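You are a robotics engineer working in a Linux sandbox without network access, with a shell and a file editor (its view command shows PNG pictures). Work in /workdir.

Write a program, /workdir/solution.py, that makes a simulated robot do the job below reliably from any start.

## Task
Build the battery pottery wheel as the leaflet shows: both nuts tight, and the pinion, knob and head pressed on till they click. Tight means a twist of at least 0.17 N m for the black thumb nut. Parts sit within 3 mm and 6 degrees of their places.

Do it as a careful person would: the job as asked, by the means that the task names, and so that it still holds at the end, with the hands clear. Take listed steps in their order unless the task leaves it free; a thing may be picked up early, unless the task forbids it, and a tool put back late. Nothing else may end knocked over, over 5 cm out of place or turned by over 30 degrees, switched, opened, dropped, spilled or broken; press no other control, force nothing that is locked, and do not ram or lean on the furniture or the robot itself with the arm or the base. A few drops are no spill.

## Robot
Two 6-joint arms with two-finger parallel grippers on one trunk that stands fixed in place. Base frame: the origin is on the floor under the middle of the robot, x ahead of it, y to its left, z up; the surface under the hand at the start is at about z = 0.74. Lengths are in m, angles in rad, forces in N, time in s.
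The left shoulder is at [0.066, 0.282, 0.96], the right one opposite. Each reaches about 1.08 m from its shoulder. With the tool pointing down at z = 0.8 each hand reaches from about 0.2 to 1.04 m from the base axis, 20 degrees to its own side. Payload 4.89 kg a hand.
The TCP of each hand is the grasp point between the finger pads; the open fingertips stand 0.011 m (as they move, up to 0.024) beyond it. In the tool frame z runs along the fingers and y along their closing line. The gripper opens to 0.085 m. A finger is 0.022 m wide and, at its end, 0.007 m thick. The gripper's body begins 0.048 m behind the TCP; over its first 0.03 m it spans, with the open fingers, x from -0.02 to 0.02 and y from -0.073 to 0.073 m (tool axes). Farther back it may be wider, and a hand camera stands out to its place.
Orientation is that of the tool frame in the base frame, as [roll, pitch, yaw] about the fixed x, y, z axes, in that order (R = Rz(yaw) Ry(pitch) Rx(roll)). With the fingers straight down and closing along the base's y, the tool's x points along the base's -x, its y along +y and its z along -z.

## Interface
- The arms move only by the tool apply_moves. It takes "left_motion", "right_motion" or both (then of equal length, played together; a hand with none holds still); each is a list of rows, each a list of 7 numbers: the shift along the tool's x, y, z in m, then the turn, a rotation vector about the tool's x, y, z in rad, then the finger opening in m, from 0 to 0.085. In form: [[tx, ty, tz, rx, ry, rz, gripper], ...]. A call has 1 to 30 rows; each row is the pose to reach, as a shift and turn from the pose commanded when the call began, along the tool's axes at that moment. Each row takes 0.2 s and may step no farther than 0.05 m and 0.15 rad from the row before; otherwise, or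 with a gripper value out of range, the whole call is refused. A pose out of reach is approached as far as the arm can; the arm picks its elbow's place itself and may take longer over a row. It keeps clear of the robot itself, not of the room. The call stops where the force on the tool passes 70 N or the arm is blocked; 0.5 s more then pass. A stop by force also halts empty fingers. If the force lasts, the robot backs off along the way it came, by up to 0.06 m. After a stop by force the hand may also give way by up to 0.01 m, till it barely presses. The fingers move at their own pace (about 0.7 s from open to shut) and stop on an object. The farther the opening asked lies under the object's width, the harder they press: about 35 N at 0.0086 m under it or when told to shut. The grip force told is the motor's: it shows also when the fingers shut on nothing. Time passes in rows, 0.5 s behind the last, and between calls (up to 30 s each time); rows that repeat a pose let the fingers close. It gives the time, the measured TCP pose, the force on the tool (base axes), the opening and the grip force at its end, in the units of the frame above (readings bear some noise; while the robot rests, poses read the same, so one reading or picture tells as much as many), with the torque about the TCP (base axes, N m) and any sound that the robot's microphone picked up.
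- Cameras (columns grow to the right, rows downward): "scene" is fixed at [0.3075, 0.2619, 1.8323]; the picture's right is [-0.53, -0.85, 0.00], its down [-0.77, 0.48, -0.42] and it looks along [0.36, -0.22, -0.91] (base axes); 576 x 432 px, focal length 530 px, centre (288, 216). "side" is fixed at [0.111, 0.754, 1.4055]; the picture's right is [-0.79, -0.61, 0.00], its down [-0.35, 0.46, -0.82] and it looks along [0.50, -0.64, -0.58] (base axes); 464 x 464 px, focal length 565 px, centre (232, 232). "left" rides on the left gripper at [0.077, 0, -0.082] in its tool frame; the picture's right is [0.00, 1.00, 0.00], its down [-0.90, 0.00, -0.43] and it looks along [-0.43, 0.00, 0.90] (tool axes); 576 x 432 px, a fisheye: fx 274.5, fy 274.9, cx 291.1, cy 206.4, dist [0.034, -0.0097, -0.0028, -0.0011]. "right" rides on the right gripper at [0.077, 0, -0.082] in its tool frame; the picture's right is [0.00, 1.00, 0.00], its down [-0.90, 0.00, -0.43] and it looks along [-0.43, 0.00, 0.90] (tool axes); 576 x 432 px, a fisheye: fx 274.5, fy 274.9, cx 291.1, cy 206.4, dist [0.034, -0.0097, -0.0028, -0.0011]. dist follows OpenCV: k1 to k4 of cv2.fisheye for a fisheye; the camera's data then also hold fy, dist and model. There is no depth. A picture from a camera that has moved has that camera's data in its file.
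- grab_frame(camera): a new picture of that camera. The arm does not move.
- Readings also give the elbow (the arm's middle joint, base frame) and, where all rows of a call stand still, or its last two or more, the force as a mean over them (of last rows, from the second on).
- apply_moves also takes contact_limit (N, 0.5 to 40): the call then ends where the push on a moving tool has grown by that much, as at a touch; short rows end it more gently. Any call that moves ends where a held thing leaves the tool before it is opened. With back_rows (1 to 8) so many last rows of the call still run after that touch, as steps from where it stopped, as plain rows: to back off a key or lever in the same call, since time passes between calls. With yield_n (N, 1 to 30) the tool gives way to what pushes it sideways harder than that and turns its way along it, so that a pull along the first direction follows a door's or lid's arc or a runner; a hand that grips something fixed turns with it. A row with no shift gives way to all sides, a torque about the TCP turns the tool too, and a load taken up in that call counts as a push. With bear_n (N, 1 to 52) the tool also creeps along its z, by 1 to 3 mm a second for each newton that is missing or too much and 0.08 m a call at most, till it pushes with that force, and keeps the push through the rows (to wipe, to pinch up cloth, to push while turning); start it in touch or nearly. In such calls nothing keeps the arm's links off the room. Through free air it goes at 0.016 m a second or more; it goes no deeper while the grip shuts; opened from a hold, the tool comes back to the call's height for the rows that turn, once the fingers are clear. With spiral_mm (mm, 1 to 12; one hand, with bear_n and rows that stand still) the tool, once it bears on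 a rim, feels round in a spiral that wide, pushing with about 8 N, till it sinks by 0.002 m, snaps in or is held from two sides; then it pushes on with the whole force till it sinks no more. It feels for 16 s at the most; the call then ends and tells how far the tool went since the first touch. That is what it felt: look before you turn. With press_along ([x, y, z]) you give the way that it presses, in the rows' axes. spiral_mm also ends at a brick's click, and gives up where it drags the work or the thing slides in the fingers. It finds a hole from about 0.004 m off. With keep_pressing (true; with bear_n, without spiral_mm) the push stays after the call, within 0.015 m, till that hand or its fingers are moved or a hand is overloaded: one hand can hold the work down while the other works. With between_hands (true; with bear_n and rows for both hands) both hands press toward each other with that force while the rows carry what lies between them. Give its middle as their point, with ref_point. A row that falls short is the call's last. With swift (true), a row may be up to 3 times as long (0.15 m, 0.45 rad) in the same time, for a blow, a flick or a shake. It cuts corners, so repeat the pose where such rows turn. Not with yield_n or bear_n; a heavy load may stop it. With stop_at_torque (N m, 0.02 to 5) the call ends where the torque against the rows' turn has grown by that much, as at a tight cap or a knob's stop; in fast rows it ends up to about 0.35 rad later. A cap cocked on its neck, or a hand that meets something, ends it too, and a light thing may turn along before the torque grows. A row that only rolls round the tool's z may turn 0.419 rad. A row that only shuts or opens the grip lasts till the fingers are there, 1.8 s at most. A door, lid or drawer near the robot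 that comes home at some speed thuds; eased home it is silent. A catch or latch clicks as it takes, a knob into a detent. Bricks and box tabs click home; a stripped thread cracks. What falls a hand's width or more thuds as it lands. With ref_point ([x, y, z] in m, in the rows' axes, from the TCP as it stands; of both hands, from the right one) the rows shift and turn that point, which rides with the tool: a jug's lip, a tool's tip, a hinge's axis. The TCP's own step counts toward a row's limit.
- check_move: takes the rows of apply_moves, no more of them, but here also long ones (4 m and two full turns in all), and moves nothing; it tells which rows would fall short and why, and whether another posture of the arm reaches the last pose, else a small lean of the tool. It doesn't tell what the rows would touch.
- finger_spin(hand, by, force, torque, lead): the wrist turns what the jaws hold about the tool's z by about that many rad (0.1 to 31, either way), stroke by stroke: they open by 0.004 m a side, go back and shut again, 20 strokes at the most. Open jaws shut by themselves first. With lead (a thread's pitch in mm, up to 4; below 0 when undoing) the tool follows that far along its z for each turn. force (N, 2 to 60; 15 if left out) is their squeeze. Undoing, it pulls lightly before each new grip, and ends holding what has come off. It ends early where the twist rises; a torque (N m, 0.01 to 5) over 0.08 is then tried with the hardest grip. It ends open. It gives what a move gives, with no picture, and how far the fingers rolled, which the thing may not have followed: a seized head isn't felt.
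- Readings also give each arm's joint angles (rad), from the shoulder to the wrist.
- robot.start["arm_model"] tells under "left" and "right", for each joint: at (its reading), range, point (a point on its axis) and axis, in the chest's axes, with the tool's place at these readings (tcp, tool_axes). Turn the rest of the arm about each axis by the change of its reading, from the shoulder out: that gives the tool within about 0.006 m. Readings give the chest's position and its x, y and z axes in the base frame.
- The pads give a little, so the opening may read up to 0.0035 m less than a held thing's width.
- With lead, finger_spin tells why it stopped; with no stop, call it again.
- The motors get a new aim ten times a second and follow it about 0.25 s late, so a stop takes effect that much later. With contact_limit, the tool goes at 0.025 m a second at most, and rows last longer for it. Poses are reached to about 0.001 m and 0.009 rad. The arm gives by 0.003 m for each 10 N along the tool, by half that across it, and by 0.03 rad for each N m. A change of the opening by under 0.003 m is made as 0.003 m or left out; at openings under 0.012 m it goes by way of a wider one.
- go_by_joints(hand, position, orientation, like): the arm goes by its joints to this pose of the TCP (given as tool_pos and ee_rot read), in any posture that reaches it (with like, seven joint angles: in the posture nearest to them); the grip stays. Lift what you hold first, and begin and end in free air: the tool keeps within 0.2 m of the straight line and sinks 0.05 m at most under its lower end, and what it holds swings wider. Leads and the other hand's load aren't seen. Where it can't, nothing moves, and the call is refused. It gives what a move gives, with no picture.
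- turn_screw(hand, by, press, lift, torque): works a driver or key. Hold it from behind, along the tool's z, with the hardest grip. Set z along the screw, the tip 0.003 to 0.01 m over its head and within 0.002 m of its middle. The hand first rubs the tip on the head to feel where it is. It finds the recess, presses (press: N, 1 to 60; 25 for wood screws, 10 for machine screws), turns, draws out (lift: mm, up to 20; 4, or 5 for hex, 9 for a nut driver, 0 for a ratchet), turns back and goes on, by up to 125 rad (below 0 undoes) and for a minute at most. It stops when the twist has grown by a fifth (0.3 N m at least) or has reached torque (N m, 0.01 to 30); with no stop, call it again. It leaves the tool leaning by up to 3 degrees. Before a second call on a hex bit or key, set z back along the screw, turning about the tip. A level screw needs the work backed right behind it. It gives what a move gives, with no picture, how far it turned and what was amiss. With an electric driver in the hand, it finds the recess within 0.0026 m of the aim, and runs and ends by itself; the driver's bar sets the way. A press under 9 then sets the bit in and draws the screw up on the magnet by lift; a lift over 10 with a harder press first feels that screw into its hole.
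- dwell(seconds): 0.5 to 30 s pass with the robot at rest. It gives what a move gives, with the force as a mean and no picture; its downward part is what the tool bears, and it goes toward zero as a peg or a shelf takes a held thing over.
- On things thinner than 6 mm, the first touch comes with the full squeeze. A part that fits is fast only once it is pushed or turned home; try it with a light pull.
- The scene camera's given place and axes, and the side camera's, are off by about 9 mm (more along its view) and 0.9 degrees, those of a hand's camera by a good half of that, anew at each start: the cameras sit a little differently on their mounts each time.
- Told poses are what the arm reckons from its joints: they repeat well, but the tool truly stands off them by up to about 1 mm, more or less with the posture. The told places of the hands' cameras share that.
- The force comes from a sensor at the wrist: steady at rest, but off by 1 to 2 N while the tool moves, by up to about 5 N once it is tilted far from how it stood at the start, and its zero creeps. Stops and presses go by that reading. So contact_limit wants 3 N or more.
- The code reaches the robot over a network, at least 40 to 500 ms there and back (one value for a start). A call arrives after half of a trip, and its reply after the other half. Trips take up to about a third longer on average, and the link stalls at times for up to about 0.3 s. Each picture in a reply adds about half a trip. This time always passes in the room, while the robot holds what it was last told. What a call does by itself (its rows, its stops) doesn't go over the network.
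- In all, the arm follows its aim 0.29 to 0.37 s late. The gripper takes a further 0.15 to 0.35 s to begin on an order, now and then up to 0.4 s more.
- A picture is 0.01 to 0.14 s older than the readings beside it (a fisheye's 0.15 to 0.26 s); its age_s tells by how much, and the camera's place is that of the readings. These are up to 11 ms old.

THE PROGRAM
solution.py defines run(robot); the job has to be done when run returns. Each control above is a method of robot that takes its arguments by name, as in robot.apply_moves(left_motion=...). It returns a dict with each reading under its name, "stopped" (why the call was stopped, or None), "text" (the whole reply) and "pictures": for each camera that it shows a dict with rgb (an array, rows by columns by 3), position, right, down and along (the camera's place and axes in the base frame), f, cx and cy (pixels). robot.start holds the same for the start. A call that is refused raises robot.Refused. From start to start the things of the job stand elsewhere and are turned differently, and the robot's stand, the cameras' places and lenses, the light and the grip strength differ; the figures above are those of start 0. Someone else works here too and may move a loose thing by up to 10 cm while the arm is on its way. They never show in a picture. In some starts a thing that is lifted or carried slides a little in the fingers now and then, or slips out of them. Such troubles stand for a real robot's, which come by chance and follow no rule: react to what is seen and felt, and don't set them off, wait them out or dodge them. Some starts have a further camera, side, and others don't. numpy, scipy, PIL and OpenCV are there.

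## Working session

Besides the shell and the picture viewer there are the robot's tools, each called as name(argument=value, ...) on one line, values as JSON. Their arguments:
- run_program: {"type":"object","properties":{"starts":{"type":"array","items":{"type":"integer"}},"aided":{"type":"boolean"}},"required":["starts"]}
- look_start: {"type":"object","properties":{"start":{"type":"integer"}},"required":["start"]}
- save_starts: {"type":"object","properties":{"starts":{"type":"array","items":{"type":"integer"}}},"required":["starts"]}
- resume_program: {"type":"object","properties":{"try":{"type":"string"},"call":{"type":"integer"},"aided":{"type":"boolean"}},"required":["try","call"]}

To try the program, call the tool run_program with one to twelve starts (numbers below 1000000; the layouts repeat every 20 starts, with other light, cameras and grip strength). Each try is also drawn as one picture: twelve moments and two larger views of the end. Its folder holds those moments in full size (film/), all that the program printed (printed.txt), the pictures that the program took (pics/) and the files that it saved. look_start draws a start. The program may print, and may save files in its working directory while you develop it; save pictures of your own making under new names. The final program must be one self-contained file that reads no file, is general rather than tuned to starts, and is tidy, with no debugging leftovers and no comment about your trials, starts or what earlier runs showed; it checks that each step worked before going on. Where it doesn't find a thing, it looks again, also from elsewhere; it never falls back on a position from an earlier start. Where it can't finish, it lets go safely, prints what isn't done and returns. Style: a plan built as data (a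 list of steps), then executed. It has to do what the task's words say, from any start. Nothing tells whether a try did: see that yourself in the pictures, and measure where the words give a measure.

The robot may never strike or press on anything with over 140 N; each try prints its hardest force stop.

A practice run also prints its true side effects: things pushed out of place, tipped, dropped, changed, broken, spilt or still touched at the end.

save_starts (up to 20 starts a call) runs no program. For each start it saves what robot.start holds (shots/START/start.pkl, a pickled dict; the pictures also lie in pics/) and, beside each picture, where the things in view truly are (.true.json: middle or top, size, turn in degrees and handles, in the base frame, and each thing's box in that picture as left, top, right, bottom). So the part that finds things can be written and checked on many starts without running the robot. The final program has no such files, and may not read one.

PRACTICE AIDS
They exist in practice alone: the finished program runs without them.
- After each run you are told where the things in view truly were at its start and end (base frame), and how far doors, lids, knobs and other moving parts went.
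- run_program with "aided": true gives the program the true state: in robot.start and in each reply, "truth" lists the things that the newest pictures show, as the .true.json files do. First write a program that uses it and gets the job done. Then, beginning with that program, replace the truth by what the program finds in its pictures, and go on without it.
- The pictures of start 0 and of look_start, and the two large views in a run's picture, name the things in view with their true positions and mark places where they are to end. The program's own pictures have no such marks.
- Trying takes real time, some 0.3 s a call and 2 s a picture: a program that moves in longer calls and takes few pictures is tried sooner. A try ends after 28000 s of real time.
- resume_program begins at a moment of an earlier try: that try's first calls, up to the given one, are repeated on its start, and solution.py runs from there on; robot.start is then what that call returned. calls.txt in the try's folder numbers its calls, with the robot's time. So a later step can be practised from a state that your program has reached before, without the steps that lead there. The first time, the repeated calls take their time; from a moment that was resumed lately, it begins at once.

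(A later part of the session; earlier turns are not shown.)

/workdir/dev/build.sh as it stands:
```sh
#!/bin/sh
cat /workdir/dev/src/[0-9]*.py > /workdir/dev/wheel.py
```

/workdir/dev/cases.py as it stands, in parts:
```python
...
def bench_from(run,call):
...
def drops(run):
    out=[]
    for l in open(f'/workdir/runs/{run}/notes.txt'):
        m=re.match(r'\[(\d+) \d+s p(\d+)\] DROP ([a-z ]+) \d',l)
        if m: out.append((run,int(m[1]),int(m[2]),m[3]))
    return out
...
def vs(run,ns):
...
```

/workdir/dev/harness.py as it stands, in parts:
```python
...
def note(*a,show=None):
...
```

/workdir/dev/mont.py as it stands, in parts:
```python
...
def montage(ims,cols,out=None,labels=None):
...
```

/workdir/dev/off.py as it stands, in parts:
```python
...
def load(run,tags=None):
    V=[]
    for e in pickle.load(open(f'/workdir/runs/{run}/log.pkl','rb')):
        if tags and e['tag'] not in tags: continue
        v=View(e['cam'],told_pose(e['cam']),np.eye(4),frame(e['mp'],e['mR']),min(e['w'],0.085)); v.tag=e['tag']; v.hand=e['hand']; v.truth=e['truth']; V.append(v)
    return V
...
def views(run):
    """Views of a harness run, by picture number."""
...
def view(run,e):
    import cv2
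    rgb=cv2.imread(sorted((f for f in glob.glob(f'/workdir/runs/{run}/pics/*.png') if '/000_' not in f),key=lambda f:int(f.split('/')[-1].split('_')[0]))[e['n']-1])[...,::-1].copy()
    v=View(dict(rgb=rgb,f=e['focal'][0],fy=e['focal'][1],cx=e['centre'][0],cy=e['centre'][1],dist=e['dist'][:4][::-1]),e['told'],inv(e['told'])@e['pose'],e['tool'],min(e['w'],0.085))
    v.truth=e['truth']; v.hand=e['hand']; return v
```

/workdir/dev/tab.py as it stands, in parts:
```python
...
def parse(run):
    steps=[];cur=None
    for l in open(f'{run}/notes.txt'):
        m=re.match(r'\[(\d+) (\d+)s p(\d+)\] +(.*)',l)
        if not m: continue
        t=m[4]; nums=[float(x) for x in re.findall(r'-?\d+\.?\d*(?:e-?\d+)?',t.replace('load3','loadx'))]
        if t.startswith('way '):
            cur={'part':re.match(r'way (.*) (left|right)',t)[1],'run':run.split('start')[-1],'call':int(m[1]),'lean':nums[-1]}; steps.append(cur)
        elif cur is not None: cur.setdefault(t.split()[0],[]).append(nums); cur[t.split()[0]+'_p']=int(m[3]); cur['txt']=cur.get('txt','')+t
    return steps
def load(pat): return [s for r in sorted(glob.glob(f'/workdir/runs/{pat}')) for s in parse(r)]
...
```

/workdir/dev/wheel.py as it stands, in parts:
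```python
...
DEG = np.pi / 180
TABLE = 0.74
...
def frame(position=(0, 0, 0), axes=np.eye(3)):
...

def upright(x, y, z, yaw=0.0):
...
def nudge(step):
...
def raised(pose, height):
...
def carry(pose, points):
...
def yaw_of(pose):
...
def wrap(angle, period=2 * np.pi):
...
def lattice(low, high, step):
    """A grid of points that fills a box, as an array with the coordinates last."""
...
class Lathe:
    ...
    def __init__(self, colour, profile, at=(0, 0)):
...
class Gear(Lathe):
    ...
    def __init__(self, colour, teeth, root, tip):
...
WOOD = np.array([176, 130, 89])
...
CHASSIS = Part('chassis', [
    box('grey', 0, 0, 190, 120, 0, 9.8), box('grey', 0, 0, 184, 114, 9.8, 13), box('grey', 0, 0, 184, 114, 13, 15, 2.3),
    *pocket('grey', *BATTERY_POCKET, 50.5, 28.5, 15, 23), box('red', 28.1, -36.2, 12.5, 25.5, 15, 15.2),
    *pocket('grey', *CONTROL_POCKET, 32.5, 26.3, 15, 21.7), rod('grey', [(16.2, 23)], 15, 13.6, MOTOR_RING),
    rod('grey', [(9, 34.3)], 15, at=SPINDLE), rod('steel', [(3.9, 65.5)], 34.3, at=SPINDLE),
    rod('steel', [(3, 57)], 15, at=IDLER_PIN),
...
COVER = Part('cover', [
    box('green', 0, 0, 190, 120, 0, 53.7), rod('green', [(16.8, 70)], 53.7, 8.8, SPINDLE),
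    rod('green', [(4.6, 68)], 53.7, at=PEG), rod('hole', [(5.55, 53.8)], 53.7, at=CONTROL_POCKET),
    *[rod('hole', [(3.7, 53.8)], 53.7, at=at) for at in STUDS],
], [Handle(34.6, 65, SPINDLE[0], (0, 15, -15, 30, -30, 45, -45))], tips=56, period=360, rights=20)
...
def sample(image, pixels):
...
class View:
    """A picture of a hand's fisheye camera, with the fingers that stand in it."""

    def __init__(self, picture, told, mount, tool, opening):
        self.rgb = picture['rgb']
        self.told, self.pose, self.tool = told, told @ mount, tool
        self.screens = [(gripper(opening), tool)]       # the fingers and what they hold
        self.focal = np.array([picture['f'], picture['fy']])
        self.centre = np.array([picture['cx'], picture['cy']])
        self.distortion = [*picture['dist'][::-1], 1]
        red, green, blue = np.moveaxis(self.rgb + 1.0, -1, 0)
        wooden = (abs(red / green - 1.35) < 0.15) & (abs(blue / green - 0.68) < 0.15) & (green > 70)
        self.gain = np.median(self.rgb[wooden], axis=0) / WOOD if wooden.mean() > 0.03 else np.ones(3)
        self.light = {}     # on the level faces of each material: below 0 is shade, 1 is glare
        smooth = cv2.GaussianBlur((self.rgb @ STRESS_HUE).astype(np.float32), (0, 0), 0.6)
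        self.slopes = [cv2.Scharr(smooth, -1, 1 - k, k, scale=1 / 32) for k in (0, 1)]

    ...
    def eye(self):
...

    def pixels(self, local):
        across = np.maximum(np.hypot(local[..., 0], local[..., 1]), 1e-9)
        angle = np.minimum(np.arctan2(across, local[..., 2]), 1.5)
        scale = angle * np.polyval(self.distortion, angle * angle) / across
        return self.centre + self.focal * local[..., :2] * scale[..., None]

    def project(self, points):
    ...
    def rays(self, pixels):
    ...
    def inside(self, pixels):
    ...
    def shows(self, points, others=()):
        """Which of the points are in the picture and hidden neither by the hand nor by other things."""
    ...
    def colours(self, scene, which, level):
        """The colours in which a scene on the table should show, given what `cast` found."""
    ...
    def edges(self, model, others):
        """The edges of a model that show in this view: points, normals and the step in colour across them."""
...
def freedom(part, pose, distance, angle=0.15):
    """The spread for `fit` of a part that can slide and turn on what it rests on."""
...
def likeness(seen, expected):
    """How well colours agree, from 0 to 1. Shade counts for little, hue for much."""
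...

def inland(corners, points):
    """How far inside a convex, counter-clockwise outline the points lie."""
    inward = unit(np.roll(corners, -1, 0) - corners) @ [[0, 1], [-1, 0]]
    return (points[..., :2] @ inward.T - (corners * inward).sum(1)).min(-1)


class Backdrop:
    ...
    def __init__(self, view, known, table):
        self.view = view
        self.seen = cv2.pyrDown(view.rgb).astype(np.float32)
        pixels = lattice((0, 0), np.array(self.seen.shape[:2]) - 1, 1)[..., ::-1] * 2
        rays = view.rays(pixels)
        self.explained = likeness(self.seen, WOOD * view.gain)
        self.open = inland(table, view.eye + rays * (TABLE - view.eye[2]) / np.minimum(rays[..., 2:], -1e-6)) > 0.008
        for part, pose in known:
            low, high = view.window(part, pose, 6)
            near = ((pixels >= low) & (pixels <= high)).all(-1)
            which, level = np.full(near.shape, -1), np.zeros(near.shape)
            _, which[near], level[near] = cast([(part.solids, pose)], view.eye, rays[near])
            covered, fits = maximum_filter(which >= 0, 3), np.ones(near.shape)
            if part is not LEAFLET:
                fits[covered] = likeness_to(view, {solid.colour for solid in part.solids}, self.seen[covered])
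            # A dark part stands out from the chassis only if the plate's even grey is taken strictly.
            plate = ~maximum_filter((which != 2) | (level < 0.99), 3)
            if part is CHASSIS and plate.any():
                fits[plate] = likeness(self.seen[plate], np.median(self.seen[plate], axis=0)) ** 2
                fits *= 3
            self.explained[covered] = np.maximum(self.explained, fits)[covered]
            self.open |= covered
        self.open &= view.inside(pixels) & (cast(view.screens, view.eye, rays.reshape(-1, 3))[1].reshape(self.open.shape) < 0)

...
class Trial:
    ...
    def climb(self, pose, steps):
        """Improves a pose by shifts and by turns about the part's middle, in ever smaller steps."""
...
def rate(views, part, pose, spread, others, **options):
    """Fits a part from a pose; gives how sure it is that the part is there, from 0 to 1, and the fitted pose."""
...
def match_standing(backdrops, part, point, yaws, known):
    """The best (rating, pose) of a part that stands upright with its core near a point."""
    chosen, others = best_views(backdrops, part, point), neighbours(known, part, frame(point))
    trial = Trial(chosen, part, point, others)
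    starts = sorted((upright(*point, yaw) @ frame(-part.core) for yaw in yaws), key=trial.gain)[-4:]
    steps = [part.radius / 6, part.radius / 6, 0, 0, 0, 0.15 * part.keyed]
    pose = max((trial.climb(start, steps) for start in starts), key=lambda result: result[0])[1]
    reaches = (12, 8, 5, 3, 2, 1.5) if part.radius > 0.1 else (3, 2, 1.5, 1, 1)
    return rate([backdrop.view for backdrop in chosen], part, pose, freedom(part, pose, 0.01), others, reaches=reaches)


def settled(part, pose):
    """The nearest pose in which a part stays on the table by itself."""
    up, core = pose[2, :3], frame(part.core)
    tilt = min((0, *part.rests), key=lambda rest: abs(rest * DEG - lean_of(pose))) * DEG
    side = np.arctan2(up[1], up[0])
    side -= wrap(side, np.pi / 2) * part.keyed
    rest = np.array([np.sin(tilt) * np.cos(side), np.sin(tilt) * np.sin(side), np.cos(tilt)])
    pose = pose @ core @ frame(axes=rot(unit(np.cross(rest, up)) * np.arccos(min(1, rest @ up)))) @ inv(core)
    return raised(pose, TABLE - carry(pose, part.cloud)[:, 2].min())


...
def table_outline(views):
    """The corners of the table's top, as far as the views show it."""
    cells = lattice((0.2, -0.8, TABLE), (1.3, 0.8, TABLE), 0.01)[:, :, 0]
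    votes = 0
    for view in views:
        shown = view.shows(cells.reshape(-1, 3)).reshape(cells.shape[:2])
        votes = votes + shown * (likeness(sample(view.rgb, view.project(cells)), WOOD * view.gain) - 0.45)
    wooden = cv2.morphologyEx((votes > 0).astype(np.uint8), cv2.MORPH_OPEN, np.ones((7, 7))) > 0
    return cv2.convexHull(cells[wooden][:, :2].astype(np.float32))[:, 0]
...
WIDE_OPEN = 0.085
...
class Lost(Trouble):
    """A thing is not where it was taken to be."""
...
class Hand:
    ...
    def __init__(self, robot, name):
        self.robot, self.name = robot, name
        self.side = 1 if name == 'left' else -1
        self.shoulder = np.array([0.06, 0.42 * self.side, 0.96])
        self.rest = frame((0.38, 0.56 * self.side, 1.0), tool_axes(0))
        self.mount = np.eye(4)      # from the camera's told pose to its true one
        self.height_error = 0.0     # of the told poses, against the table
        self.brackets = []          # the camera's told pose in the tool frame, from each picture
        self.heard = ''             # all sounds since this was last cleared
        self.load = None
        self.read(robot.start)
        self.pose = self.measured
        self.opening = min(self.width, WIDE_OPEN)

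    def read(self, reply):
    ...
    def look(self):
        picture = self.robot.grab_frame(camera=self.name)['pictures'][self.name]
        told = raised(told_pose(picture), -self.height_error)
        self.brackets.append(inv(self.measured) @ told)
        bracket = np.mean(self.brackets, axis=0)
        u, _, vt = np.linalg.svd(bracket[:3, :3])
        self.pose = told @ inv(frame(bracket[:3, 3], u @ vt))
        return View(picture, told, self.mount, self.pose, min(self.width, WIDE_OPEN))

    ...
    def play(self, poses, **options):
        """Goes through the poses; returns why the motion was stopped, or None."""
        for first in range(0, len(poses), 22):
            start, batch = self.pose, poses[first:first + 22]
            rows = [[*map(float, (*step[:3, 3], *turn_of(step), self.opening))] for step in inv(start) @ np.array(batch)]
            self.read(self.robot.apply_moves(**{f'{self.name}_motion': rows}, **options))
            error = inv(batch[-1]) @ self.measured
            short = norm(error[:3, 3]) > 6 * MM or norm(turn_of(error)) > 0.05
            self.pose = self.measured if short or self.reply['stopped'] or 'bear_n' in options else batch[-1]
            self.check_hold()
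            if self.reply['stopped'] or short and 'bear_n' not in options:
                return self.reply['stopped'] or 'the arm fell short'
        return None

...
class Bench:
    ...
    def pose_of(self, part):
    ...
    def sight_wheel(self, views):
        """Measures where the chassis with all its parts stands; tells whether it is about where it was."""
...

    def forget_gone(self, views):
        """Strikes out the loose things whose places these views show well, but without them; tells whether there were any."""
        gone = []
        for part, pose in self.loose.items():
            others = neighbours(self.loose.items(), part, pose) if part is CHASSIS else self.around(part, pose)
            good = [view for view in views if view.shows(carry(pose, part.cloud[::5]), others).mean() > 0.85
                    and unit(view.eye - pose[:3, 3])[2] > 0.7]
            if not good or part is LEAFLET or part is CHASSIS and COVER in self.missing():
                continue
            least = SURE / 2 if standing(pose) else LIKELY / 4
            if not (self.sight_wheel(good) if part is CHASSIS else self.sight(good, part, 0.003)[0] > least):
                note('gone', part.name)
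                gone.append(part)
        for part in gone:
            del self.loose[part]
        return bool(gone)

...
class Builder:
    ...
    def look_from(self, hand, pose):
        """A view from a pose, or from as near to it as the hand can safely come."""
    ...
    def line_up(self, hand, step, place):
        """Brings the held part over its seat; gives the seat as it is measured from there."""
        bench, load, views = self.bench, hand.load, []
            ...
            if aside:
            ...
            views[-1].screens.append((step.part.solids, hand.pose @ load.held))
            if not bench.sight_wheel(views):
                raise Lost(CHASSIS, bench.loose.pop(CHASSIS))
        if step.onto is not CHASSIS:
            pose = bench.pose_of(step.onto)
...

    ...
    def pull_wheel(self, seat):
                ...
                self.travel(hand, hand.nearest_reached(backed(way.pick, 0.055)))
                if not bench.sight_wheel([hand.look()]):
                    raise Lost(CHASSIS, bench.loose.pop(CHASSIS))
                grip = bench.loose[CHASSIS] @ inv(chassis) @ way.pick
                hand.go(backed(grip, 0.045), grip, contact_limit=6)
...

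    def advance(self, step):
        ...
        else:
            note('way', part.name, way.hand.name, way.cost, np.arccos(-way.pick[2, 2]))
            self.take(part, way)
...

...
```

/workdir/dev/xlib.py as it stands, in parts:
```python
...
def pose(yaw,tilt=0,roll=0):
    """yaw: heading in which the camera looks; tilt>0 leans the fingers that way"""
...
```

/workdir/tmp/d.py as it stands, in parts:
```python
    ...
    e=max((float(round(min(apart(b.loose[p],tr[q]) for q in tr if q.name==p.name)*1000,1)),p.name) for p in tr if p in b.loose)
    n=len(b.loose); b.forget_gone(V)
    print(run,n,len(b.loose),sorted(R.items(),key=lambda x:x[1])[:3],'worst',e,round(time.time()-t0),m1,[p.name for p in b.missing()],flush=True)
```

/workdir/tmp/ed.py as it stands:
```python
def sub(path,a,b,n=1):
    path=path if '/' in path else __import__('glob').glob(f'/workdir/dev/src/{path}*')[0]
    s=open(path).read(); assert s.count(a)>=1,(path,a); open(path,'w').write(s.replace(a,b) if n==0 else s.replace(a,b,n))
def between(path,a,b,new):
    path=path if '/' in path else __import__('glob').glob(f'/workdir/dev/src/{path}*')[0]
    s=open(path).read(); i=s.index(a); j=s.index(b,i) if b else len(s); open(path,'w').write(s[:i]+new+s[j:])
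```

View /workdir/tmp/a.png

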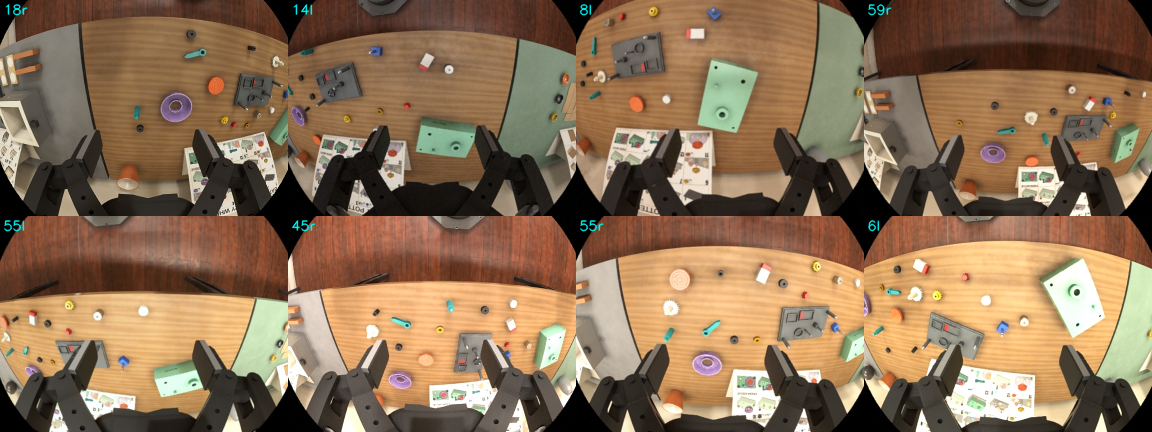

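```bash
cd /workdir; python - <<'E'
import sys; sys.path.insert(0,'dev')
from off import *
cells=lattice((0.55,-0.45,TABLE),(0.9,0.45,TABLE),0.01).reshape(-1,3)
for k in (21,30,23):
    run=f'015_start{k}'; E=views(run)
    for h in ('left','right'):
        s=cv2.imread(f'runs/{run}/pics/000_{h}.png')[...,::-1]
        out=[f'start mean {s.mean():.0f} body {np.median(s[400:425,250:330,1]):.0f} |']
        ns=[n for n in E if E[n]['hand']==h]
        for n in ns[:8]+ns[8::max(1,len(ns)//6)]:
            v=view(run,E[n]); ok=v.shows(cells)
            out.append('%d/%d/%d'%(np.median(sample(v.rgb,v.project(cells[ok])),axis=0)[2],np.median(v.rgb[400:425,250:330,1]),v.rgb.mean()))
        print(k,h,*out)
montage([cv2.resize(cv2.imread(f'runs/015_start{k}/pics/000_{h}.png')[...,::-1],None,fx=0.5,fy=0.5) for k in (21,30) for h in('left','right')],4,'tmp/a.png')
E
```

```text
21 left start mean 120 body 41 | 131/38/135 131/37/160 116/36/148 120/37/126 100/39/111 126/47/149 104/45/121 116/34/134 103/32/120 112/31/140 107/32/119 98/28/109 146/48/138 114/40/127
21 right start mean 166 body 54 | 145/62/158 138/56/170 159/66/189 165/64/168 150/69/173 158/65/180 146/61/160 173/56/168 145/36/140 164/70/170 165/60/184 144/54/170 129/63/169 157/52/175
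numpy/_core/fromnumeric.py:3860: RuntimeWarning: Mean of empty slice.
  return _methods._mean(a, axis=axis, dtype=dtype,
numpy/_core/_methods.py:136: RuntimeWarning: invalid value encountered in divide
  ret = um.true_divide(
Traceback (most recent call last):
  File "<stdin>", line 12, in <module>
ValueError: cannot convert float NaN to integer
```

View /workdir/tmp/a.png

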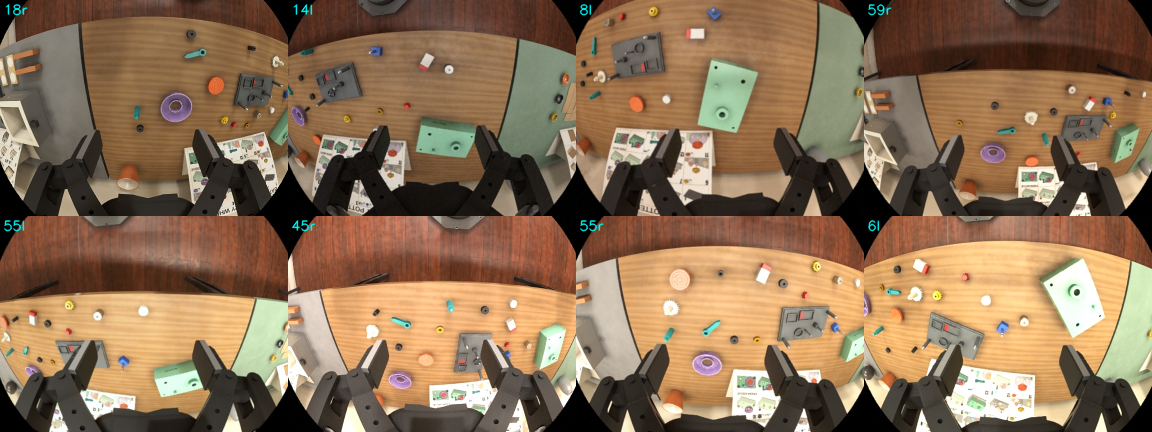

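```bash
cd /workdir; python - <<'E'
import sys; sys.path.insert(0,'tmp')
from ed import *
sub('30','def __init__(self, picture, told, mount, tool, opening):','def __init__(self, picture, told, mount, tool, opening, usual_gain):')
between('30','        red, green, blue = np.moveaxis','        self.light = {}','''        self.gain = self.exposure(usual_gain)
''')
sub('30','''    def pixels(self, local):''','''    def exposure(self, usual):
        """How bright each channel is, judged by the bare table if enough of it shows."""
        pixels = lattice((0, 0), np.array(self.rgb.shape[1::-1]) - 1, 5).reshape(-1, 2)
        colours, (x, y, _) = sample(self.rgb, pixels) + 1.0, self.on_table(self.rays(pixels)).T
        red, green, blue = colours.T
        wooden = ((abs(red / green - 1.35) < 0.22) | (red > 250)) & (abs(blue / green - 0.68) < 0.13) & (green > 45)
        wooden &= (x > 0.45) & (x < 1.15) & (abs(y) < 0.6) & self.inside(pixels)
        if wooden.mean() < 0.03:
            return usual
        wood = np.median(colours[wooden], axis=0)
        gain, clipped = wood / WOOD, wood > 248
        return np.where(clipped, np.maximum(gain, gain[~clipped].mean()), gain)

    def on_table(self, rays):
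        return self.eye + rays * (TABLE - self.eye[2]) / np.minimum(rays[..., 2:], -1e-6)

    def pixels(self, local):''')
sub('40','''def inland(''','''def likeness_to_wood(view, seen):
    """Likeness to the table, which an overexposed picture shows in its true hue only in the shade."""
    wood = WOOD * view.gain
    return np.maximum(likeness(seen, np.minimum(wood, 255)), likeness(seen, wood * min(1, 255 / wood.max())))


def inland(''')
sub('40','likeness(self.seen, WOOD * view.gain)','likeness_to_wood(view, self.seen)')
sub('40','inland(table, view.eye + rays * (TABLE - view.eye[2]) / np.minimum(rays[..., 2:], -1e-6)) > 0.008','inland(table, view.on_table(rays)) > 0.008')
sub('40','likeness(sample(view.rgb, view.project(cells)), WOOD * view.gain)','likeness_to_wood(view, sample(view.rgb, view.project(cells)))')
sub('50','''        return View(picture, told, self.mount, self.pose, min(self.width, WIDE_OPEN))''','''        view = View(picture, told, self.mount, self.pose, min(self.width, WIDE_OPEN), self.gain)
        self.gain = view.gain
        return view''')
sub('50','''        self.brackets = []  ''','''        self.gain = np.ones(3)      # of the camera, in its last picture
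        self.brackets = []  ''')
sub('dev/off.py',"min(e['w'],0.085)); v.tag","min(e['w'],0.085),np.ones(3)); v.tag")
sub('dev/off.py',"e['tool'],min(e['w'],0.085))","e['tool'],min(e['w'],0.085),np.ones(3))")
sub('dev/off.py',"[...,::-1].copy()\n","[...,::-1].copy()\n    if 'GAIN' in os.environ: rgb=np.clip(rgb*np.array(eval(os.environ['GAIN']))+np.random.default_rng(0).normal(0,1.5,rgb.shape),0,255).astype(np.uint8)\n")
E
sh dev/build.sh; python tmp/d.py 015_start21 015_start30 015_start34 > tmp/o1 & python tmp/d.py 015_start22 015_start23 015_start25; wait; cat tmp/o1
```

```text
015_start22 18 18 [('pinion16', 0.26), ('l head14', 0.29), ('r gear15', 0.29)] worst (1.5, 'spacer sleeve') 43 ['thrust bearing'] []
015_start23 18 18 [('pinion16', 0.23), ('r gear17', 0.23), ('earing15', 0.31)] worst (2.3, 'cover') 42 [] []
015_start25 18 18 [('r gear17', 0.17), ('pinion16', 0.24), ('l head14', 0.31)] worst (2.2, 'slip pan') 41 [] []
015_start21 18 18 [('r gear15', 0.17), ('l head17', 0.23), ('e gear14', 0.32)] worst (2.3, 'slip pan') 46 ['thrust bearing', 'wheel head'] []
015_start30 18 18 [('pinion17', 0.28), ('eaflet1', 0.29), ('r gear16', 0.31)] worst (1.4, 'guide arm') 38 [] []
015_start34 18 18 [('r gear16', 0.26), ('pinion15', 0.27), ('sleeve14', 0.28)] worst (2.0, 'guide post') 39 ['thrust bearing'] []
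```

```bash
cd /workdir; (GAIN=0.75 python tmp/d.py 015_start30; GAIN=1.5 python tmp/d.py 015_start34 015_start22; GAIN="(0.93,1,1.08)" python tmp/d.py 015_start34 ) > tmp/o1 2>&1 & GAIN=1.9 python tmp/d.py 015_start25;  GAIN=1.4 python tmp/d.py 015_start23; GAIN="(1.06,1,0.9)" python tmp/d.py 015_start31;  GAIN=0.6 python tmp/d.py 015_start28; wait; cat tmp/o1
```

```text
015_start25 17 17 [('r gear16', 0.16), ('pinion15', 0.2), ('d knob14', 0.21)] worst (1.9, 'slip pan') 49 ['idler gear', 'wheel head'] ['wheel head']
015_start23 17 17 [('l head16', 0.21), ('pinion15', 0.24), ('earing14', 0.28)] worst (2.3, 'cover') 46 ['idler gear', 'wheel head'] ['idler gear']
015_start31 18 18 [('l head17', 0.2), ('r gear16', 0.23), ('e post14', 0.3)] worst (1.9, 'slip pan') 41 [] []
015_start28 18 18 [('pinion16', 0.13), ('r gear15', 0.21), ('l head14', 0.27)] worst (1.6, 'spindle gear') 46 ['thrust bearing'] []
015_start30 18 18 [('pinion17', 0.26), ('eaflet1', 0.28), ('r gear16', 0.3)] worst (1.4, 'guide arm') 40 [] []
015_start34 17 17 [('r gear16', 0.16), ('sleeve14', 0.24), ('e gear12', 0.27)] worst (2.0, 'guide post') 48 ['pinion', 'idler gear', 'wheel head'] ['wheel head']
015_start22 18 18 [('r gear17', 0.19), ('l head16', 0.24), ('pinion15', 0.27)] worst (1.5, 'spacer sleeve') 47 ['idler gear'] []
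015_start34 18 18 [('pinion17', 0.2), ('r gear16', 0.22), ('sleeve15', 0.27)] worst (2.0, 'guide post') 39 [] []
```

```bash
cd /workdir; awk -F'[][ ]' '$2>=272 && $2<=340' runs/015_start21/notes.txt | grep -v traces | sed 's/\[ */[/g; s/  */ /g; s/\. / /g' | cut -c1-120; awk -F'[][ ]' '$2>=273 && $2<=279 || $2>=295 && $2<=300' runs/015_start21/calls.log | sed "s/'press_along[^]]*]//; s/apply_moves//" | cut -c1-210
```

```text
[273 841s p107] chassis 0.44 [-0 0 0 0 0 0.3]
[273 841s p107] placed 0.40 0.48 [-0.1 0.2 0 0 0 30 ]
[273 841s p107] way cover left 4.01 0
[276 852s p108] see cover 0.53 [0.8 -0.1 0 0 0 1.7]
[278 858s p108] TROUBLE the cover is not where it should be
[294 900s p114] found cover 0.76 [966.6 499 740 -0 0 -3070.1] lean 1.479e-06 | err [-0.4 -0 0 ] tilt 0
[294 900s p114] way cover left 10.99 0.28
[296 914s p115] see cover 0.54 [0.3 0.8 0 -0 0 -0.5]
[299 919s p116] held 0 0.036 [39.2 24.8 73.5 -2778.7 -1154 396.2]
[300 921s p116] TROUBLE the cover is not where it should be
[316 964s p122] found cover 0.74 [979.9 505.6 740 -0 0 -3104.6] lean 0 | err [-1.1 -0.4 0 ] tilt 0
[316 964s p122] way cover left 11.70 0.28
[318 977s p123] see cover 0.57 [0.1 0.4 0 -0 0 -0.4]
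[321 982s p124] held 0 0.036 [40.8 24.5 72.9 -2779.6 -1143.9 400.9]
[323 988s p125] truth in hand [-0.6 -0 0.9] tilt 0
[323 988s p125] load 0.49 -0.02556 0.50 -0.0566 0.45 -0.19
[323 988s p125] chassis 0.56 [1.4 2 0 0 0 1.5]
[325 991s p126] truth in hand [-0.5 0.5 1.1] tilt 0
[325 991s p126] load 0.51 0.06226 0.51 0.03978 0.44 -0.13
[325 991s p126] chassis 0.28 [-0.2 -2.6 0 0 0 -18.9]
[328 1002s p126] down [-1.1 -0.1 5.4 -3.8 2.3 0.1]
[329 1003s p126] felt [-1.1 -0.2 5.3 -3.8 2.3 0.1]
[330 1003s p127] truth in hand [1.1 0.2 -0.9] tilt 2
[330 1003s p127] load 0.22 1.56 0.17 -0.55 0.12 -3.05
[330 1003s p127] felt [-1.1 -0.2 5.3 -3.8 2.3 0.1]
[331 1006s p127] felt [-1.3 -0.3 5.2 -2.4 5.2 -5.8]
[332 1013s p127] felt [-2.1 0.2 -0.1 15 2.9 21.2]
[336 1017s p128] chassis 0.53 [-1.3 0 0 0 0 41.2]
[336 1017s p128] placed 0.55 0.63 [-0 -0 0 0 0 0.]
[336 1017s p128] way speed knob left 6.00 0
[339 1028s p129] see speed knob 0.52 [0.6 0.7 0 0 0 0 ]
[274 847.9]  right {'right_motion': 22} p=[0.3768, -0.5584, 0.9988] F=[0.9, 0.8, -0.8] M=[-0.14, 0.09, 0.04] w=0.0275 g=0.1 [] []
[275 852.4]  left {'left_motion': 17} p=[0.9283, 0.4949, 0.854] F=[-1.1, 0.5, -0.8] M=[-0.09, -0.18, 0.04] w=0.0467 g=0.1 [] []
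[277 855.5]  left {'left_motion': 3, 'contact_limit': 6} p=[0.9321, 0.4967, 0.8202] F=[-1.0, -0.1, -0.5] M=[0.0, -0.17, 0.03] w=0.0467 g=0.1 [] []
[278 857.5]  left {'left_motion': 1} p=[0.9321, 0.4967, 0.8202] F=[-0.5, 0.1, -0.7] M=[-0.03, -0.09, 0.03] w=0.0 g=20.0 [] []
[279 859.0]  left {'left_motion': 1} p=[0.9321, 0.4967, 0.8202] F=[-0.7, 0.0, -0.6] M=[-0.01, -0.13, 0.03] w=0.0119 g=0.1 [] []
[295 913.7]  left {'left_motion': 12} p=[0.9924, 0.4907, 0.8542] F=[-1.5, -0.8, -0.2] M=[0.08, -0.24, -0.01] w=0.0467 g=0.1 [] []
[297 916.7]  left {'left_motion': 3, 'contact_limit': 6} p=[0.9964, 0.4952, 0.8223] F=[-1.3, -1.2, -0.1] M=[0.15, -0.19, 0.01] w=0.0467 g=0.1 [] []
[298 919.2]  left {'left_motion': 1} p=[0.9963, 0.495, 0.8225] F=[-1.3, -0.6, 0.4] M=[0.11, 0.02, 0.02] w=0.036 g=25.0 [] []
[300 921.4]  left {'left_motion': 21} p=[0.9968, 0.496, 0.9085] F=[-1.6, -0.5, -1.5] M=[0.1, -0.26, -0.03] w=0.0 g=17.5 ['stopped in row 4 (left hand): the held thing left the tool; the commanded pose is now th
```

```bash
cd /workdir; cat > tmp/p2.py <<'E'
import sys; sys.path.insert(0,'dev')
from cases import *
wheel.note=lambda *a,**k:print(*[harness.fmt(x) for x in a])
run,call,n=sys.argv[1],int(sys.argv[2]),int(sys.argv[3])
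b,c=bench_from(run,call); V=vs(run,[n,n+1,n+2,n+3])
for v in V: print([(t['centre'],t['yaw']) for t in v.truth if 'chassis' in t['name']], v.pose[:3,3].round(3))
print(b.loose[CHASSIS][:3,3]*1000,np.degrees(yaw_of(b.loose[CHASSIS])))
b.loose.pop(COVER,None); ims=[]
l=[l for l in open(f'runs/{run}/notes.txt') if f'p{n-1}] held' in l][0]; h=np.array([float(x) for x in re.findall(r'-?\d+\.?\d*',l.split('[')[2])])/1000
for k in (0,1):
    V[k].screens.append((COVER.solids,V[k].tool@nudge(h)))
    b.sight_wheel(V[:k+1])
    for v in V[:k+1]:
        p,_,_=v.edges([(q.solids,b.pose_of(q)) for q in (CHASSIS,*b.mounted)],[]); im=v.rgb.copy()
        for q in v.project(p): cv2.circle(im,tuple((q*16).astype(int)),8,(255,0,255),-1,cv2.LINE_AA,4)
        ims.append(im[:330,60:520])
montage(ims,3,'tmp/a.png')
E
python tmp/p2.py 015_start21 316 125
```

```text
[([0.74, 0.15, 0.776], -90.0)] [0.74 0.19 1.  ]
[([0.74, 0.15, 0.776], -90.0)] [0.82 0.11 0.99]
[([0.74, 0.15, 0.776], -90.0)] [0.82 0.11 0.9 ]
[([0.738, 0.151, 0.776], -89.0)] [0.82 0.1  0.93]
[738.73 150.72 740.  ] -90.0203372818156
chassis 0.56 [1.4 2. 0. 0. 0. 1.5]
chassis 0.28 [ -0.2 -2.6 0. 0. 0. -18.9]
```

View /workdir/tmp/a.png

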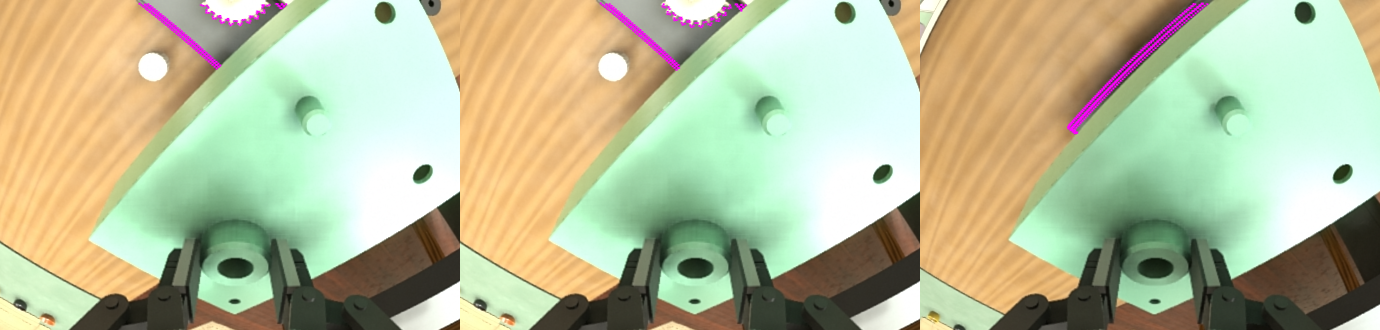

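```bash
cd /workdir; python - <<'E'
import sys; sys.path.insert(0,'/workdir/dev')
from tab import *
S=load('01[125]*')
for s in S:
    if s['part']=='cover' and 'down' in s: print(s['run'],' | '.join('%.2f %.1f %.1f %.0f'%(c[0],c[1],c[2],c[6]) for c in s['chassis']),' down %.1f'%s['down'][0][2])
print('largest second-view changes, other parts')
r=sorted((np.hypot(*s['chassis'][1][1:3])+abs(s['chassis'][1][6])*0.08,s['part'],s['run'],s['chassis'][1]) for s in S if s['part']!='cover' and len(s.get('chassis',[]))>1)
for x in r[-6:]: print(x)
print('lowest supports'); print(sorted((c[0],s['part'][-6:],s['run'],i) for s in S for i,c in enumerate(s.get('chassis',[])))[:12])
E
```

```text
5 0.71 -0.6 0.1 5 | 0.61 0.0 0.2 2 | 0.53 -0.4 0.4 -5  down 0.1
9 0.63 -0.1 0.3 0 | 0.63 -0.0 0.0 -0 | 0.57 0.2 -0.4 1  down 0.5
13 0.55 -0.8 -0.6 2 | 0.55 -0.0 -0.0 0 | 0.67 0.6 0.3 0  down 0.7
21 0.56 1.4 2.0 2 | 0.28 -0.2 -2.6 -19 | 0.53 -1.3 0.0 41  down 5.4
22 0.64 0.9 0.9 1 | 0.64 0.0 -0.0 0 | 0.53 0.8 0.6 -3  down 0.6
23 0.61 1.1 0.2 -1 | 0.61 0.0 0.0 0 | 0.51 -0.1 -0.2 -2  down 0.1
25 0.63 2.0 0.8 4 | 0.63 0.0 0.0 0 | 0.34 0.1 -0.5 -3  down 0.3
28 0.65 -1.4 -2.2 4 | 0.65 -0.0 -0.0 -0 | 0.57 0.5 -0.0 -2  down 0.3
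30 0.66 1.0 0.2 1 | 0.66 0.0 0.0 0 | 0.52 -0.6 -0.2 -1  down -0.0
31 0.77 0.7 -0.9 4 | 0.77 -0.0 -0.0 -0 | 0.46 -0.4 0.6 -1  down 0.3
34 0.64 -0.4 -0.3 1 | 0.56 -0.0 0.1 1 | 0.32 -1.8 -2.6 51  down 7.4
largest second-view changes, other parts
(np.float64(0.9611102550927978), 'thumb nut', '13', [0.62, 0.4, 0.6, 0.0, 0.0, 0.0, -3.0])
(np.float64(0.9664003745317531), 'wheel head', '34', [0.31, 0.8, -0.3, 0.0, 0.0, 0.0, 1.4])
(np.float64(0.9951067811865475), 'wheel head', '34', [0.31, 0.7, 0.1, 0.0, 0.0, 0.0, 3.6])
(np.float64(1.1360000000000001), 'thrust bearing', '28', [0.33, -0.8, 0.0, 0.0, 0.0, 0.0, 4.2])
(np.float64(1.2184699910719627), 'battery pack', '5', [0.33, -0.4, -1.1, 0.0, 0.0, 0.0, 0.6])
(np.float64(1.8078404810405297), 'thumb nut', '9', [0.31, 1.3, -0.1, 0.0, 0.0, 0.0, 6.3])
lowest supports
[(0.01839, 'mb nut', '5', 3), (0.06955, 'mb nut', '5', 4), (0.12, 'cover', '3', 0), (0.14, 'cover', '0', 0), (0.19, 'cover', '17', 0), (0.22, 'y pack', '5', 0), (0.28, 'cover', '21', 1), (0.28, 'l head', '25', 2), (0.29, 'ip pan', '25', 2), (0.3, 'l head', '23', 1), (0.3, 'l head', '23', 1), (0.31, 'de arm', '30', 2)]
```

```bash
cd /workdir; awk '/way cover/{f=1} /way speed knob/{f=0} f' runs/015_start34/notes.txt | sed 's/\[ */[/g; s/  */ /g; s/\. / /g' | cut -c1-120; python - <<'E'
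import sys; sys.path.insert(0,'dev')
from cases import *
run='015_start34'; E=views(run)
fs=sorted(glob.glob(f'runs/{run}/ov/*cover.jpg'))
for f in fs:
    n=int(f.split('/')[-1][:3]); print(n,[(t['name'][-7:],t['centre'],t['yaw'],t['tilt']) for t in E[n]['truth'] if 'chassis' in t['name'] or 'cover' in t['name']], '%.1f'%np.degrees(yaw_of(E[n]['tool'])))
montage([cv2.imread(f)[...,::-1] for f in fs[:5]],5,'tmp/a.png')
E
```

```text
[156 289s p54] way cover left 3.82 0
[159 299s p55] see cover 0.49 [0.1 0.3 0 0 0 -1.9]
[162 303s p56] held 0 0.0357 [-17.7 -30.3 80.1 -1571 2717 3.4]
[164 308s p57] truth in hand [-1.1 -1.1 0.2] tilt 0
[164 308s p57] load 0.49 0.56 0.49 0.55 0.43 0.42
[164 308s p57] chassis 0.64 [-0.4 -0.3 0 0 0 0.8]
[166 311s p58] truth in hand [-0.2 -1.1 0.4] tilt 0
[166 311s p58] load 0.50 0.45 0.50 0.43 0.46 0.30
[166 311s p58] chassis 0.56 [-0 0.1 0 0 0 0.7]
[169 320s p58] down [-0.4 0.9 7.4 4.9 -2.6 2.7]
[170 321s p58] felt [-0.5 1.3 7.1 7.3 -0.5 2.7]
[171 321s p59] truth in hand [1.4 -0.9 0.6] tilt 3
[171 321s p59] load 0.33 0.34 0.31 0.06382 0.29 -0.15
[171 321s p59] felt [-0.5 1.3 7.1 7.3 -0.5 2.7]
[172 323s p59] felt [-0.5 -0.1 3.8 4.2 0.1 -6.3]
[173 341s p59] felt [-0.8 -3.5 -1.4 5 -8.6 16.7]
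[177 345s p60] chassis 0.32 [-1.8 -2.6 0 0 0 51.4]
[177 345s p60] placed 0.41 0.46 [-0.2 -0.2 0 0 0 5.9]
55 [('chassis', [0.579, 0.042, 0.776], -83.0, 0), ('l cover', [0.785, 0.428, 0.775], -102.0, 0)] 137.9
56 [('chassis', [0.579, 0.042, 0.776], -83.0, 0), ('l cover', [0.785, 0.428, 0.775], -102.0, 0)] 138.2
57 [('chassis', [0.579, 0.042, 0.776], -83.0, 0), ('l cover', [0.688, -0.005, 0.889], -83.0, 0)] 157.3
58 [('chassis', [0.579, 0.042, 0.776], -83.0, 0), ('l cover', [0.579, 0.041, 0.874], -82.0, 0)] 157.8
59 [('chassis', [0.579, 0.042, 0.776], -83.0, 0), ('l cover', [0.579, 0.042, 0.792], -82.0, 3)] 157.8
60 [('chassis', [0.577, 0.043, 0.776], -79.0, 0), ('l cover', [0.576, 0.042, 0.786], -79.0, 0)] 158.6
```

View /workdir/tmp/a.png

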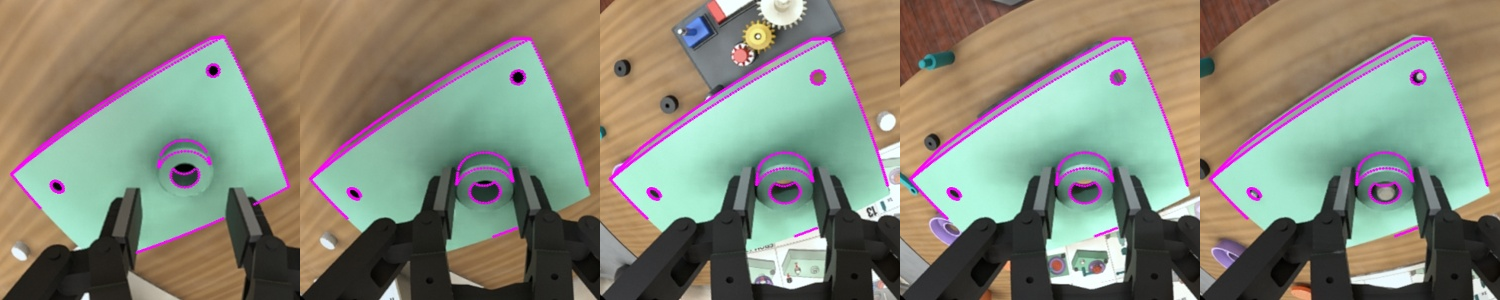

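```bash
cd /workdir; python - <<'E'
import sys; sys.path.insert(0,'tmp')
from ed import *
sub('65','''    def forget_gone(''','''    def check_wheel(self, views):
        if not self.sight_wheel(views):
            raise Lost(CHASSIS, self.loose.pop(CHASSIS))

    def forget_gone(''')
sub('70','''            if not bench.sight_wheel(views):
                raise Lost(CHASSIS, bench.loose.pop(CHASSIS))
''','''            if step.part is not COVER or views[-1].shows(carry(bench.loose[CHASSIS], CHASSIS.cloud)).mean() > 0.25:
                bench.check_wheel(views)
''')
sub('70','''                if not bench.sight_wheel([hand.look()]):
                    raise Lost(CHASSIS, bench.loose.pop(CHASSIS))
''','''                bench.check_wheel([hand.look()])
''',0)
sub('70','''            note('way', part.name''','''            if part is COVER:       # once it is held, it hides the wheel
                bench.check_wheel([self.look_from(way.hand, raised(way.place, step.rise))])
            note('way', part.name''')
between('40','''    starts = sorted((upright(*point, yaw)''','''def settled''','''    core, views = frame(part.core), [backdrop.view for backdrop in chosen]
    starts = sorted((upright(*point, yaw) @ inv(core) for yaw in yaws), key=trial.gain)[-4:]
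    steps = [part.radius / 6, part.radius / 6, 0, 0, 0, 0.15 * part.keyed]
    pose = max((trial.climb(start, steps) for start in starts), key=lambda result: result[0])[1]
    reaches = (12, 8, 5, 3, 2, 1.5) if part.radius > 0.1 else (3, 2, 1.5, 1, 1)
    matches = [rate(views, part, pose, freedom(part, pose, 0.01), others, reaches=reaches)]
    if part.period == 360:      # its outline may be much the same when it is turned round
        twin = matches[0][1] @ frame(part.middle) @ upright(0, 0, 0, np.pi) @ frame(-part.middle)
        matches.append(rate(views, part, twin, freedom(part, twin, 0.01), others, reaches=reaches))
    return max(matches, key=lambda match: match[0])


''')
s=open('tmp/d.py').read()
s=s.replace("    n=len(b.loose);","    y=max((float(round(abs(np.degrees(wrap(yaw_of(b.loose[p])-yaw_of(tr[p]),p.period*DEG))),1)),p.name) for p in tr if p in b.loose and p.keyed); e=(e,y)\n    n=len(b.loose);")
open('tmp/d.py','w').write(s)
E
sh dev/build.sh; python tmp/d.py 015_start21 015_start30 015_start34 015_start28 > tmp/o1 & python tmp/d.py 015_start22 015_start23 015_start25 015_start31; wait; cat tmp/o1;  for s in 22 25 30; do grep -B3 -A6 -E "TROUBLE.*not where" runs/015_start$s/notes.txt | grep -v -E "chassis|truth|load" | sed 's/\[ */[/g; s/  */ /g; s/\. / /g' | cut -c1-150; done
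```

```text
015_start22 18 18 [('pinion16', 0.26), ('l head14', 0.29), ('r gear15', 0.29)] worst ((1.5, 'spacer sleeve'), (0.5, 'speed control')) 45 ['thrust bearing'] []
015_start23 18 18 [('pinion16', 0.23), ('r gear17', 0.23), ('earing15', 0.31)] worst ((2.3, 'cover'), (0.7, 'speed control')) 45 [] []
015_start25 18 18 [('r gear17', 0.17), ('pinion16', 0.24), ('l head14', 0.31)] worst ((2.2, 'slip pan'), (1.1, 'speed control')) 42 [] []
015_start31 18 18 [('l head17', 0.2), ('r gear16', 0.24), ('pinion15', 0.31)] worst ((1.9, 'slip pan'), (0.9, 'speed control')) 41 [] []
015_start21 18 18 [('r gear15', 0.17), ('l head17', 0.23), ('e gear14', 0.32)] worst ((2.3, 'slip pan'), (0.6, 'guide arm')) 49 ['thrust bearing', 'wheel head'] []
015_start30 18 18 [('pinion17', 0.28), ('eaflet1', 0.29), ('r gear16', 0.31)] worst ((1.4, 'guide arm'), (0.7, 'guide arm')) 42 [] []
015_start34 18 18 [('r gear16', 0.26), ('pinion15', 0.27), ('sleeve14', 0.28)] worst ((2.0, 'guide post'), (0.5, 'speed control')) 42 ['thrust bearing'] []
015_start28 18 18 [('pinion17', 0.15), ('r gear16', 0.23), ('l head15', 0.29)] worst ((1.5, 'spindle gear'), (0.5, 'speed control')) 43 [] []
[180 351s p61] placed 0.49 0.58 [0 0 0 0 0 -0.]
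[180 351s p61] way speed knob left 4.93 0
[182 356s p62] see speed knob 0.49 [1.3 -2.6 0 0 0 0 ]
[184 360s p62] TROUBLE the speed knob is not where it should be
[193 375s p65] traces speed knob [765.5 286.9 747 ] 0.88
[200 393s p68] traces speed knob [763.7 287.9 750 ] 0.73
[200 393s p68] found speed knob 0.73 [763.8 287.7 740.1 0 -0 3126.4] lean 8.538e-07 | err [-0.2 -0.3 -0.5] tilt 0
[200 393s p68] way speed knob left 4.95 0
[202 401s p69] see speed knob 0.56 [0.7 0.1 0 -0 0 -0 ]
[205 405s p70] held 0 0.0259 [-0.9 -0.1 26.7 3140.1 -10.2 -1.1]
[248 804s p80] down [0 -0.3 0.2 -1.4 -5.5 -0.2]
[252 807s p81] placed 0.08986 0.11 [0.2 -0.1 0 0 0 0 ]
[252 807s p81] TROUBLE the slip pan is not where it should be
[261 822s p84] traces slip pan [742.7 5.9 839 ] 0.36 [722.7 -79.1 754 ] 0.002935 [747.7 40.9 769 ] 0.15 [717.7 -79.1 744 ] 0.28 [672.7 -19.1 744 ] 0.0
[268 866s p87] traces slip pan [742.9 5.1 844 ] 0.37 [752.9 40.1 769 ] 0.05736 [752.9 40.1 789 ] 0.35
[268 866s p87] found slip pan 0.37 [733 -19.6 805.2 2.7 5 0.7] lean 0.33 | err [-0.9 0.4 0.7] tilt 0
[268 866s p87] way wheel head right 6.18 0
[270 900s p88] see wheel head 0.47 [-1 0.3 0 0 0 0 ]
[273 905s p89] held 0 0.0562 [-0.9 1.3 32.1 2.9 3140.4 2.7]
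[309 958s p95] way wheel head right 6.00 0
[311 961s p96] see wheel head 0.44 [0.3 0.2 0 0 0 0 ]
[314 965s p97] held 0 0.0551 [-0 -0.9 33.1 3.4 -3140.5 6 ]
[315 968s p97] TROUBLE the wheel head is not where it should be
[324 984s p100] traces wheel head [698.4 -286.5 753 ] 0.58 [509.4 -229.5 747 ] 0
[331 1009s p103] traces wheel head [698.5 -287.1 753 ] 0.58
[331 1009s p103] found wheel head 0.58 [698.2 -287.1 740.1 -0 -0 -0.6]
[331 1009s p103] way wheel head right 6.00 0
[333 1019s p104] see wheel head 0.47 [-0.4 0 0 0 0 0 ]
[336 1024s p105] held 0 0.0551 [-0.1 -0.8 32.6 -0.8 3140.7 2.9]
```

```bash
cd /workdir; python - <<'E'
import sys; sys.path.insert(0,'dev')
from cases import *
fs=sorted(glob.glob('runs/015_start25/ov/*slippan.jpg'))
montage([cv2.imread(f)[...,::-1] for f in fs[-3:]]+[cv2.imread(sorted(glob.glob('runs/015_start23/ov/*slippan.jpg'))[-1])[...,::-1]],4,'tmp/a.png')
E
python dev/tab.py '015*' placed:1 placed:0 see:0 | cut -c1-100
```

```text
-- placed:1
d control  0.6 0.6 0.6 0.5 0.5 0.5 0.6 0.6
tery pack  0.8 0.8 0.8 0.8 0.8 0.8 0.8 0.8
motor      0.5 0.4 0.4 0.4 0.4 0.5 0.5 0.4
pinion     0.5 0.4 0.4 0.3 0.5 0.4 0.5 0.5
t bearing  0.6 0.6 0.6 0.7 0.6 0.7 0.5 0.6
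er sleeve  0.6 0.5 0.5 0.3 0.5 0.6 0.6 0.5
dler gear  0.6 0.6 0.5 0.4 0.5 0.5 0.5 0.6
ndle gear  0.5 0.6 0.5 0.5 0.5 0.5 0.6 0.6
cover      0.6 0.6 0.5 0.4 0.7 0.6 0.5 0.5
peed knob  0.1 0.1 0.1 0.4 0.1 0.4 0.4 0.5
thumb nut  0.6 0.6 0.6 0.6 0.5 0.6 0.6 0.6 0.6 0.6 0.6 0.6 0.6 0.7 0.6 0.6
slip pan   0.3 0.5 0.2 0.1 0.5 0.4 0.3 0.3
heel head  0.6 0.6 0.7 0.4
uide post  0.6 0.3 0.4 0.6
guide arm  0.4 0.3 0.3 0.4
-- placed:0
d control  .38 .36 .38 .32 .39 .30 .39 .39
tery pack  .62 .64 .70 .72 .63 .68 .68 .72
motor      .12 .11 .17 .00 .14 .01 .21 .09
pinion     .46 .37 .35 .27 .48 .34 .44 .43
t bearing  .16 .26 .37 .56 .42 .57 .25 .27
er sleeve  .11 .22 .12 .00 .10 .35 .15 .08
dler gear  .47 .50 .43 .38 .49 .43 .46 .52
ndle gear  .40 .43 .37 .39 .38 .38 .45 .46
cover      .55 .49 .48 .35 .63 .53 .44 .41
peed knob  .02 .06 .08 .20 .05 .20 .25 .22
thumb nut  .25 .38 .35 .40 .26 .34 .34 .40 .38 .34 .38 .37 .37 .45 .34 .36
slip pan   .20 .43 .17 .09 .46 .31 .30 .23
heel head  .53 .53 .60 .35
uide post  .50 .20 .23 .52
guide arm  .26 .27 .25 .35
-- see:0
d control  .61 .60 .55 .58 .48 .54 .48 .58
tery pack  .65 .58 .41 .65 .68 .66 .59 .62
motor      .25 .40 .30 .38 .39 .38 .24 .30
pinion     .48 .45 .43 .45 .39 .40 .42 .47
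t bearing  .37 .42 .49 .54 .39 .50 .29 .52
er sleeve  .61 .67 .57 .56 .61 .59 .61 .58
dler gear  .40 .41 .39 .36 .36 .34 .37 .43
ndle gear  .37 .44 .38 .39 .40 .40 .38 .44
cover      .53 .54 .57 .65 .64 .69 .60 .51 .68 .49
peed knob  .52 .49 .56 .53 .64 .50 .58 .45 .57
thumb nut  .63 .62 .64 .55 .62 .61 .53 .61 .59 .58 .57 .61 .55 .71 .67 .59
slip pan   .39 .50 .54 .41 .60 .21 .50 .65
heel head  .26 .22 .53 .52 .29 .32 .49 .52 .53 .49 .54 .51 .52 .56 .58 .58 .58 .58 .60 .58 .57 .61 .
uide post  .30 .36 .30 .38
guide arm  .54 .55 .57 .63 .66
```

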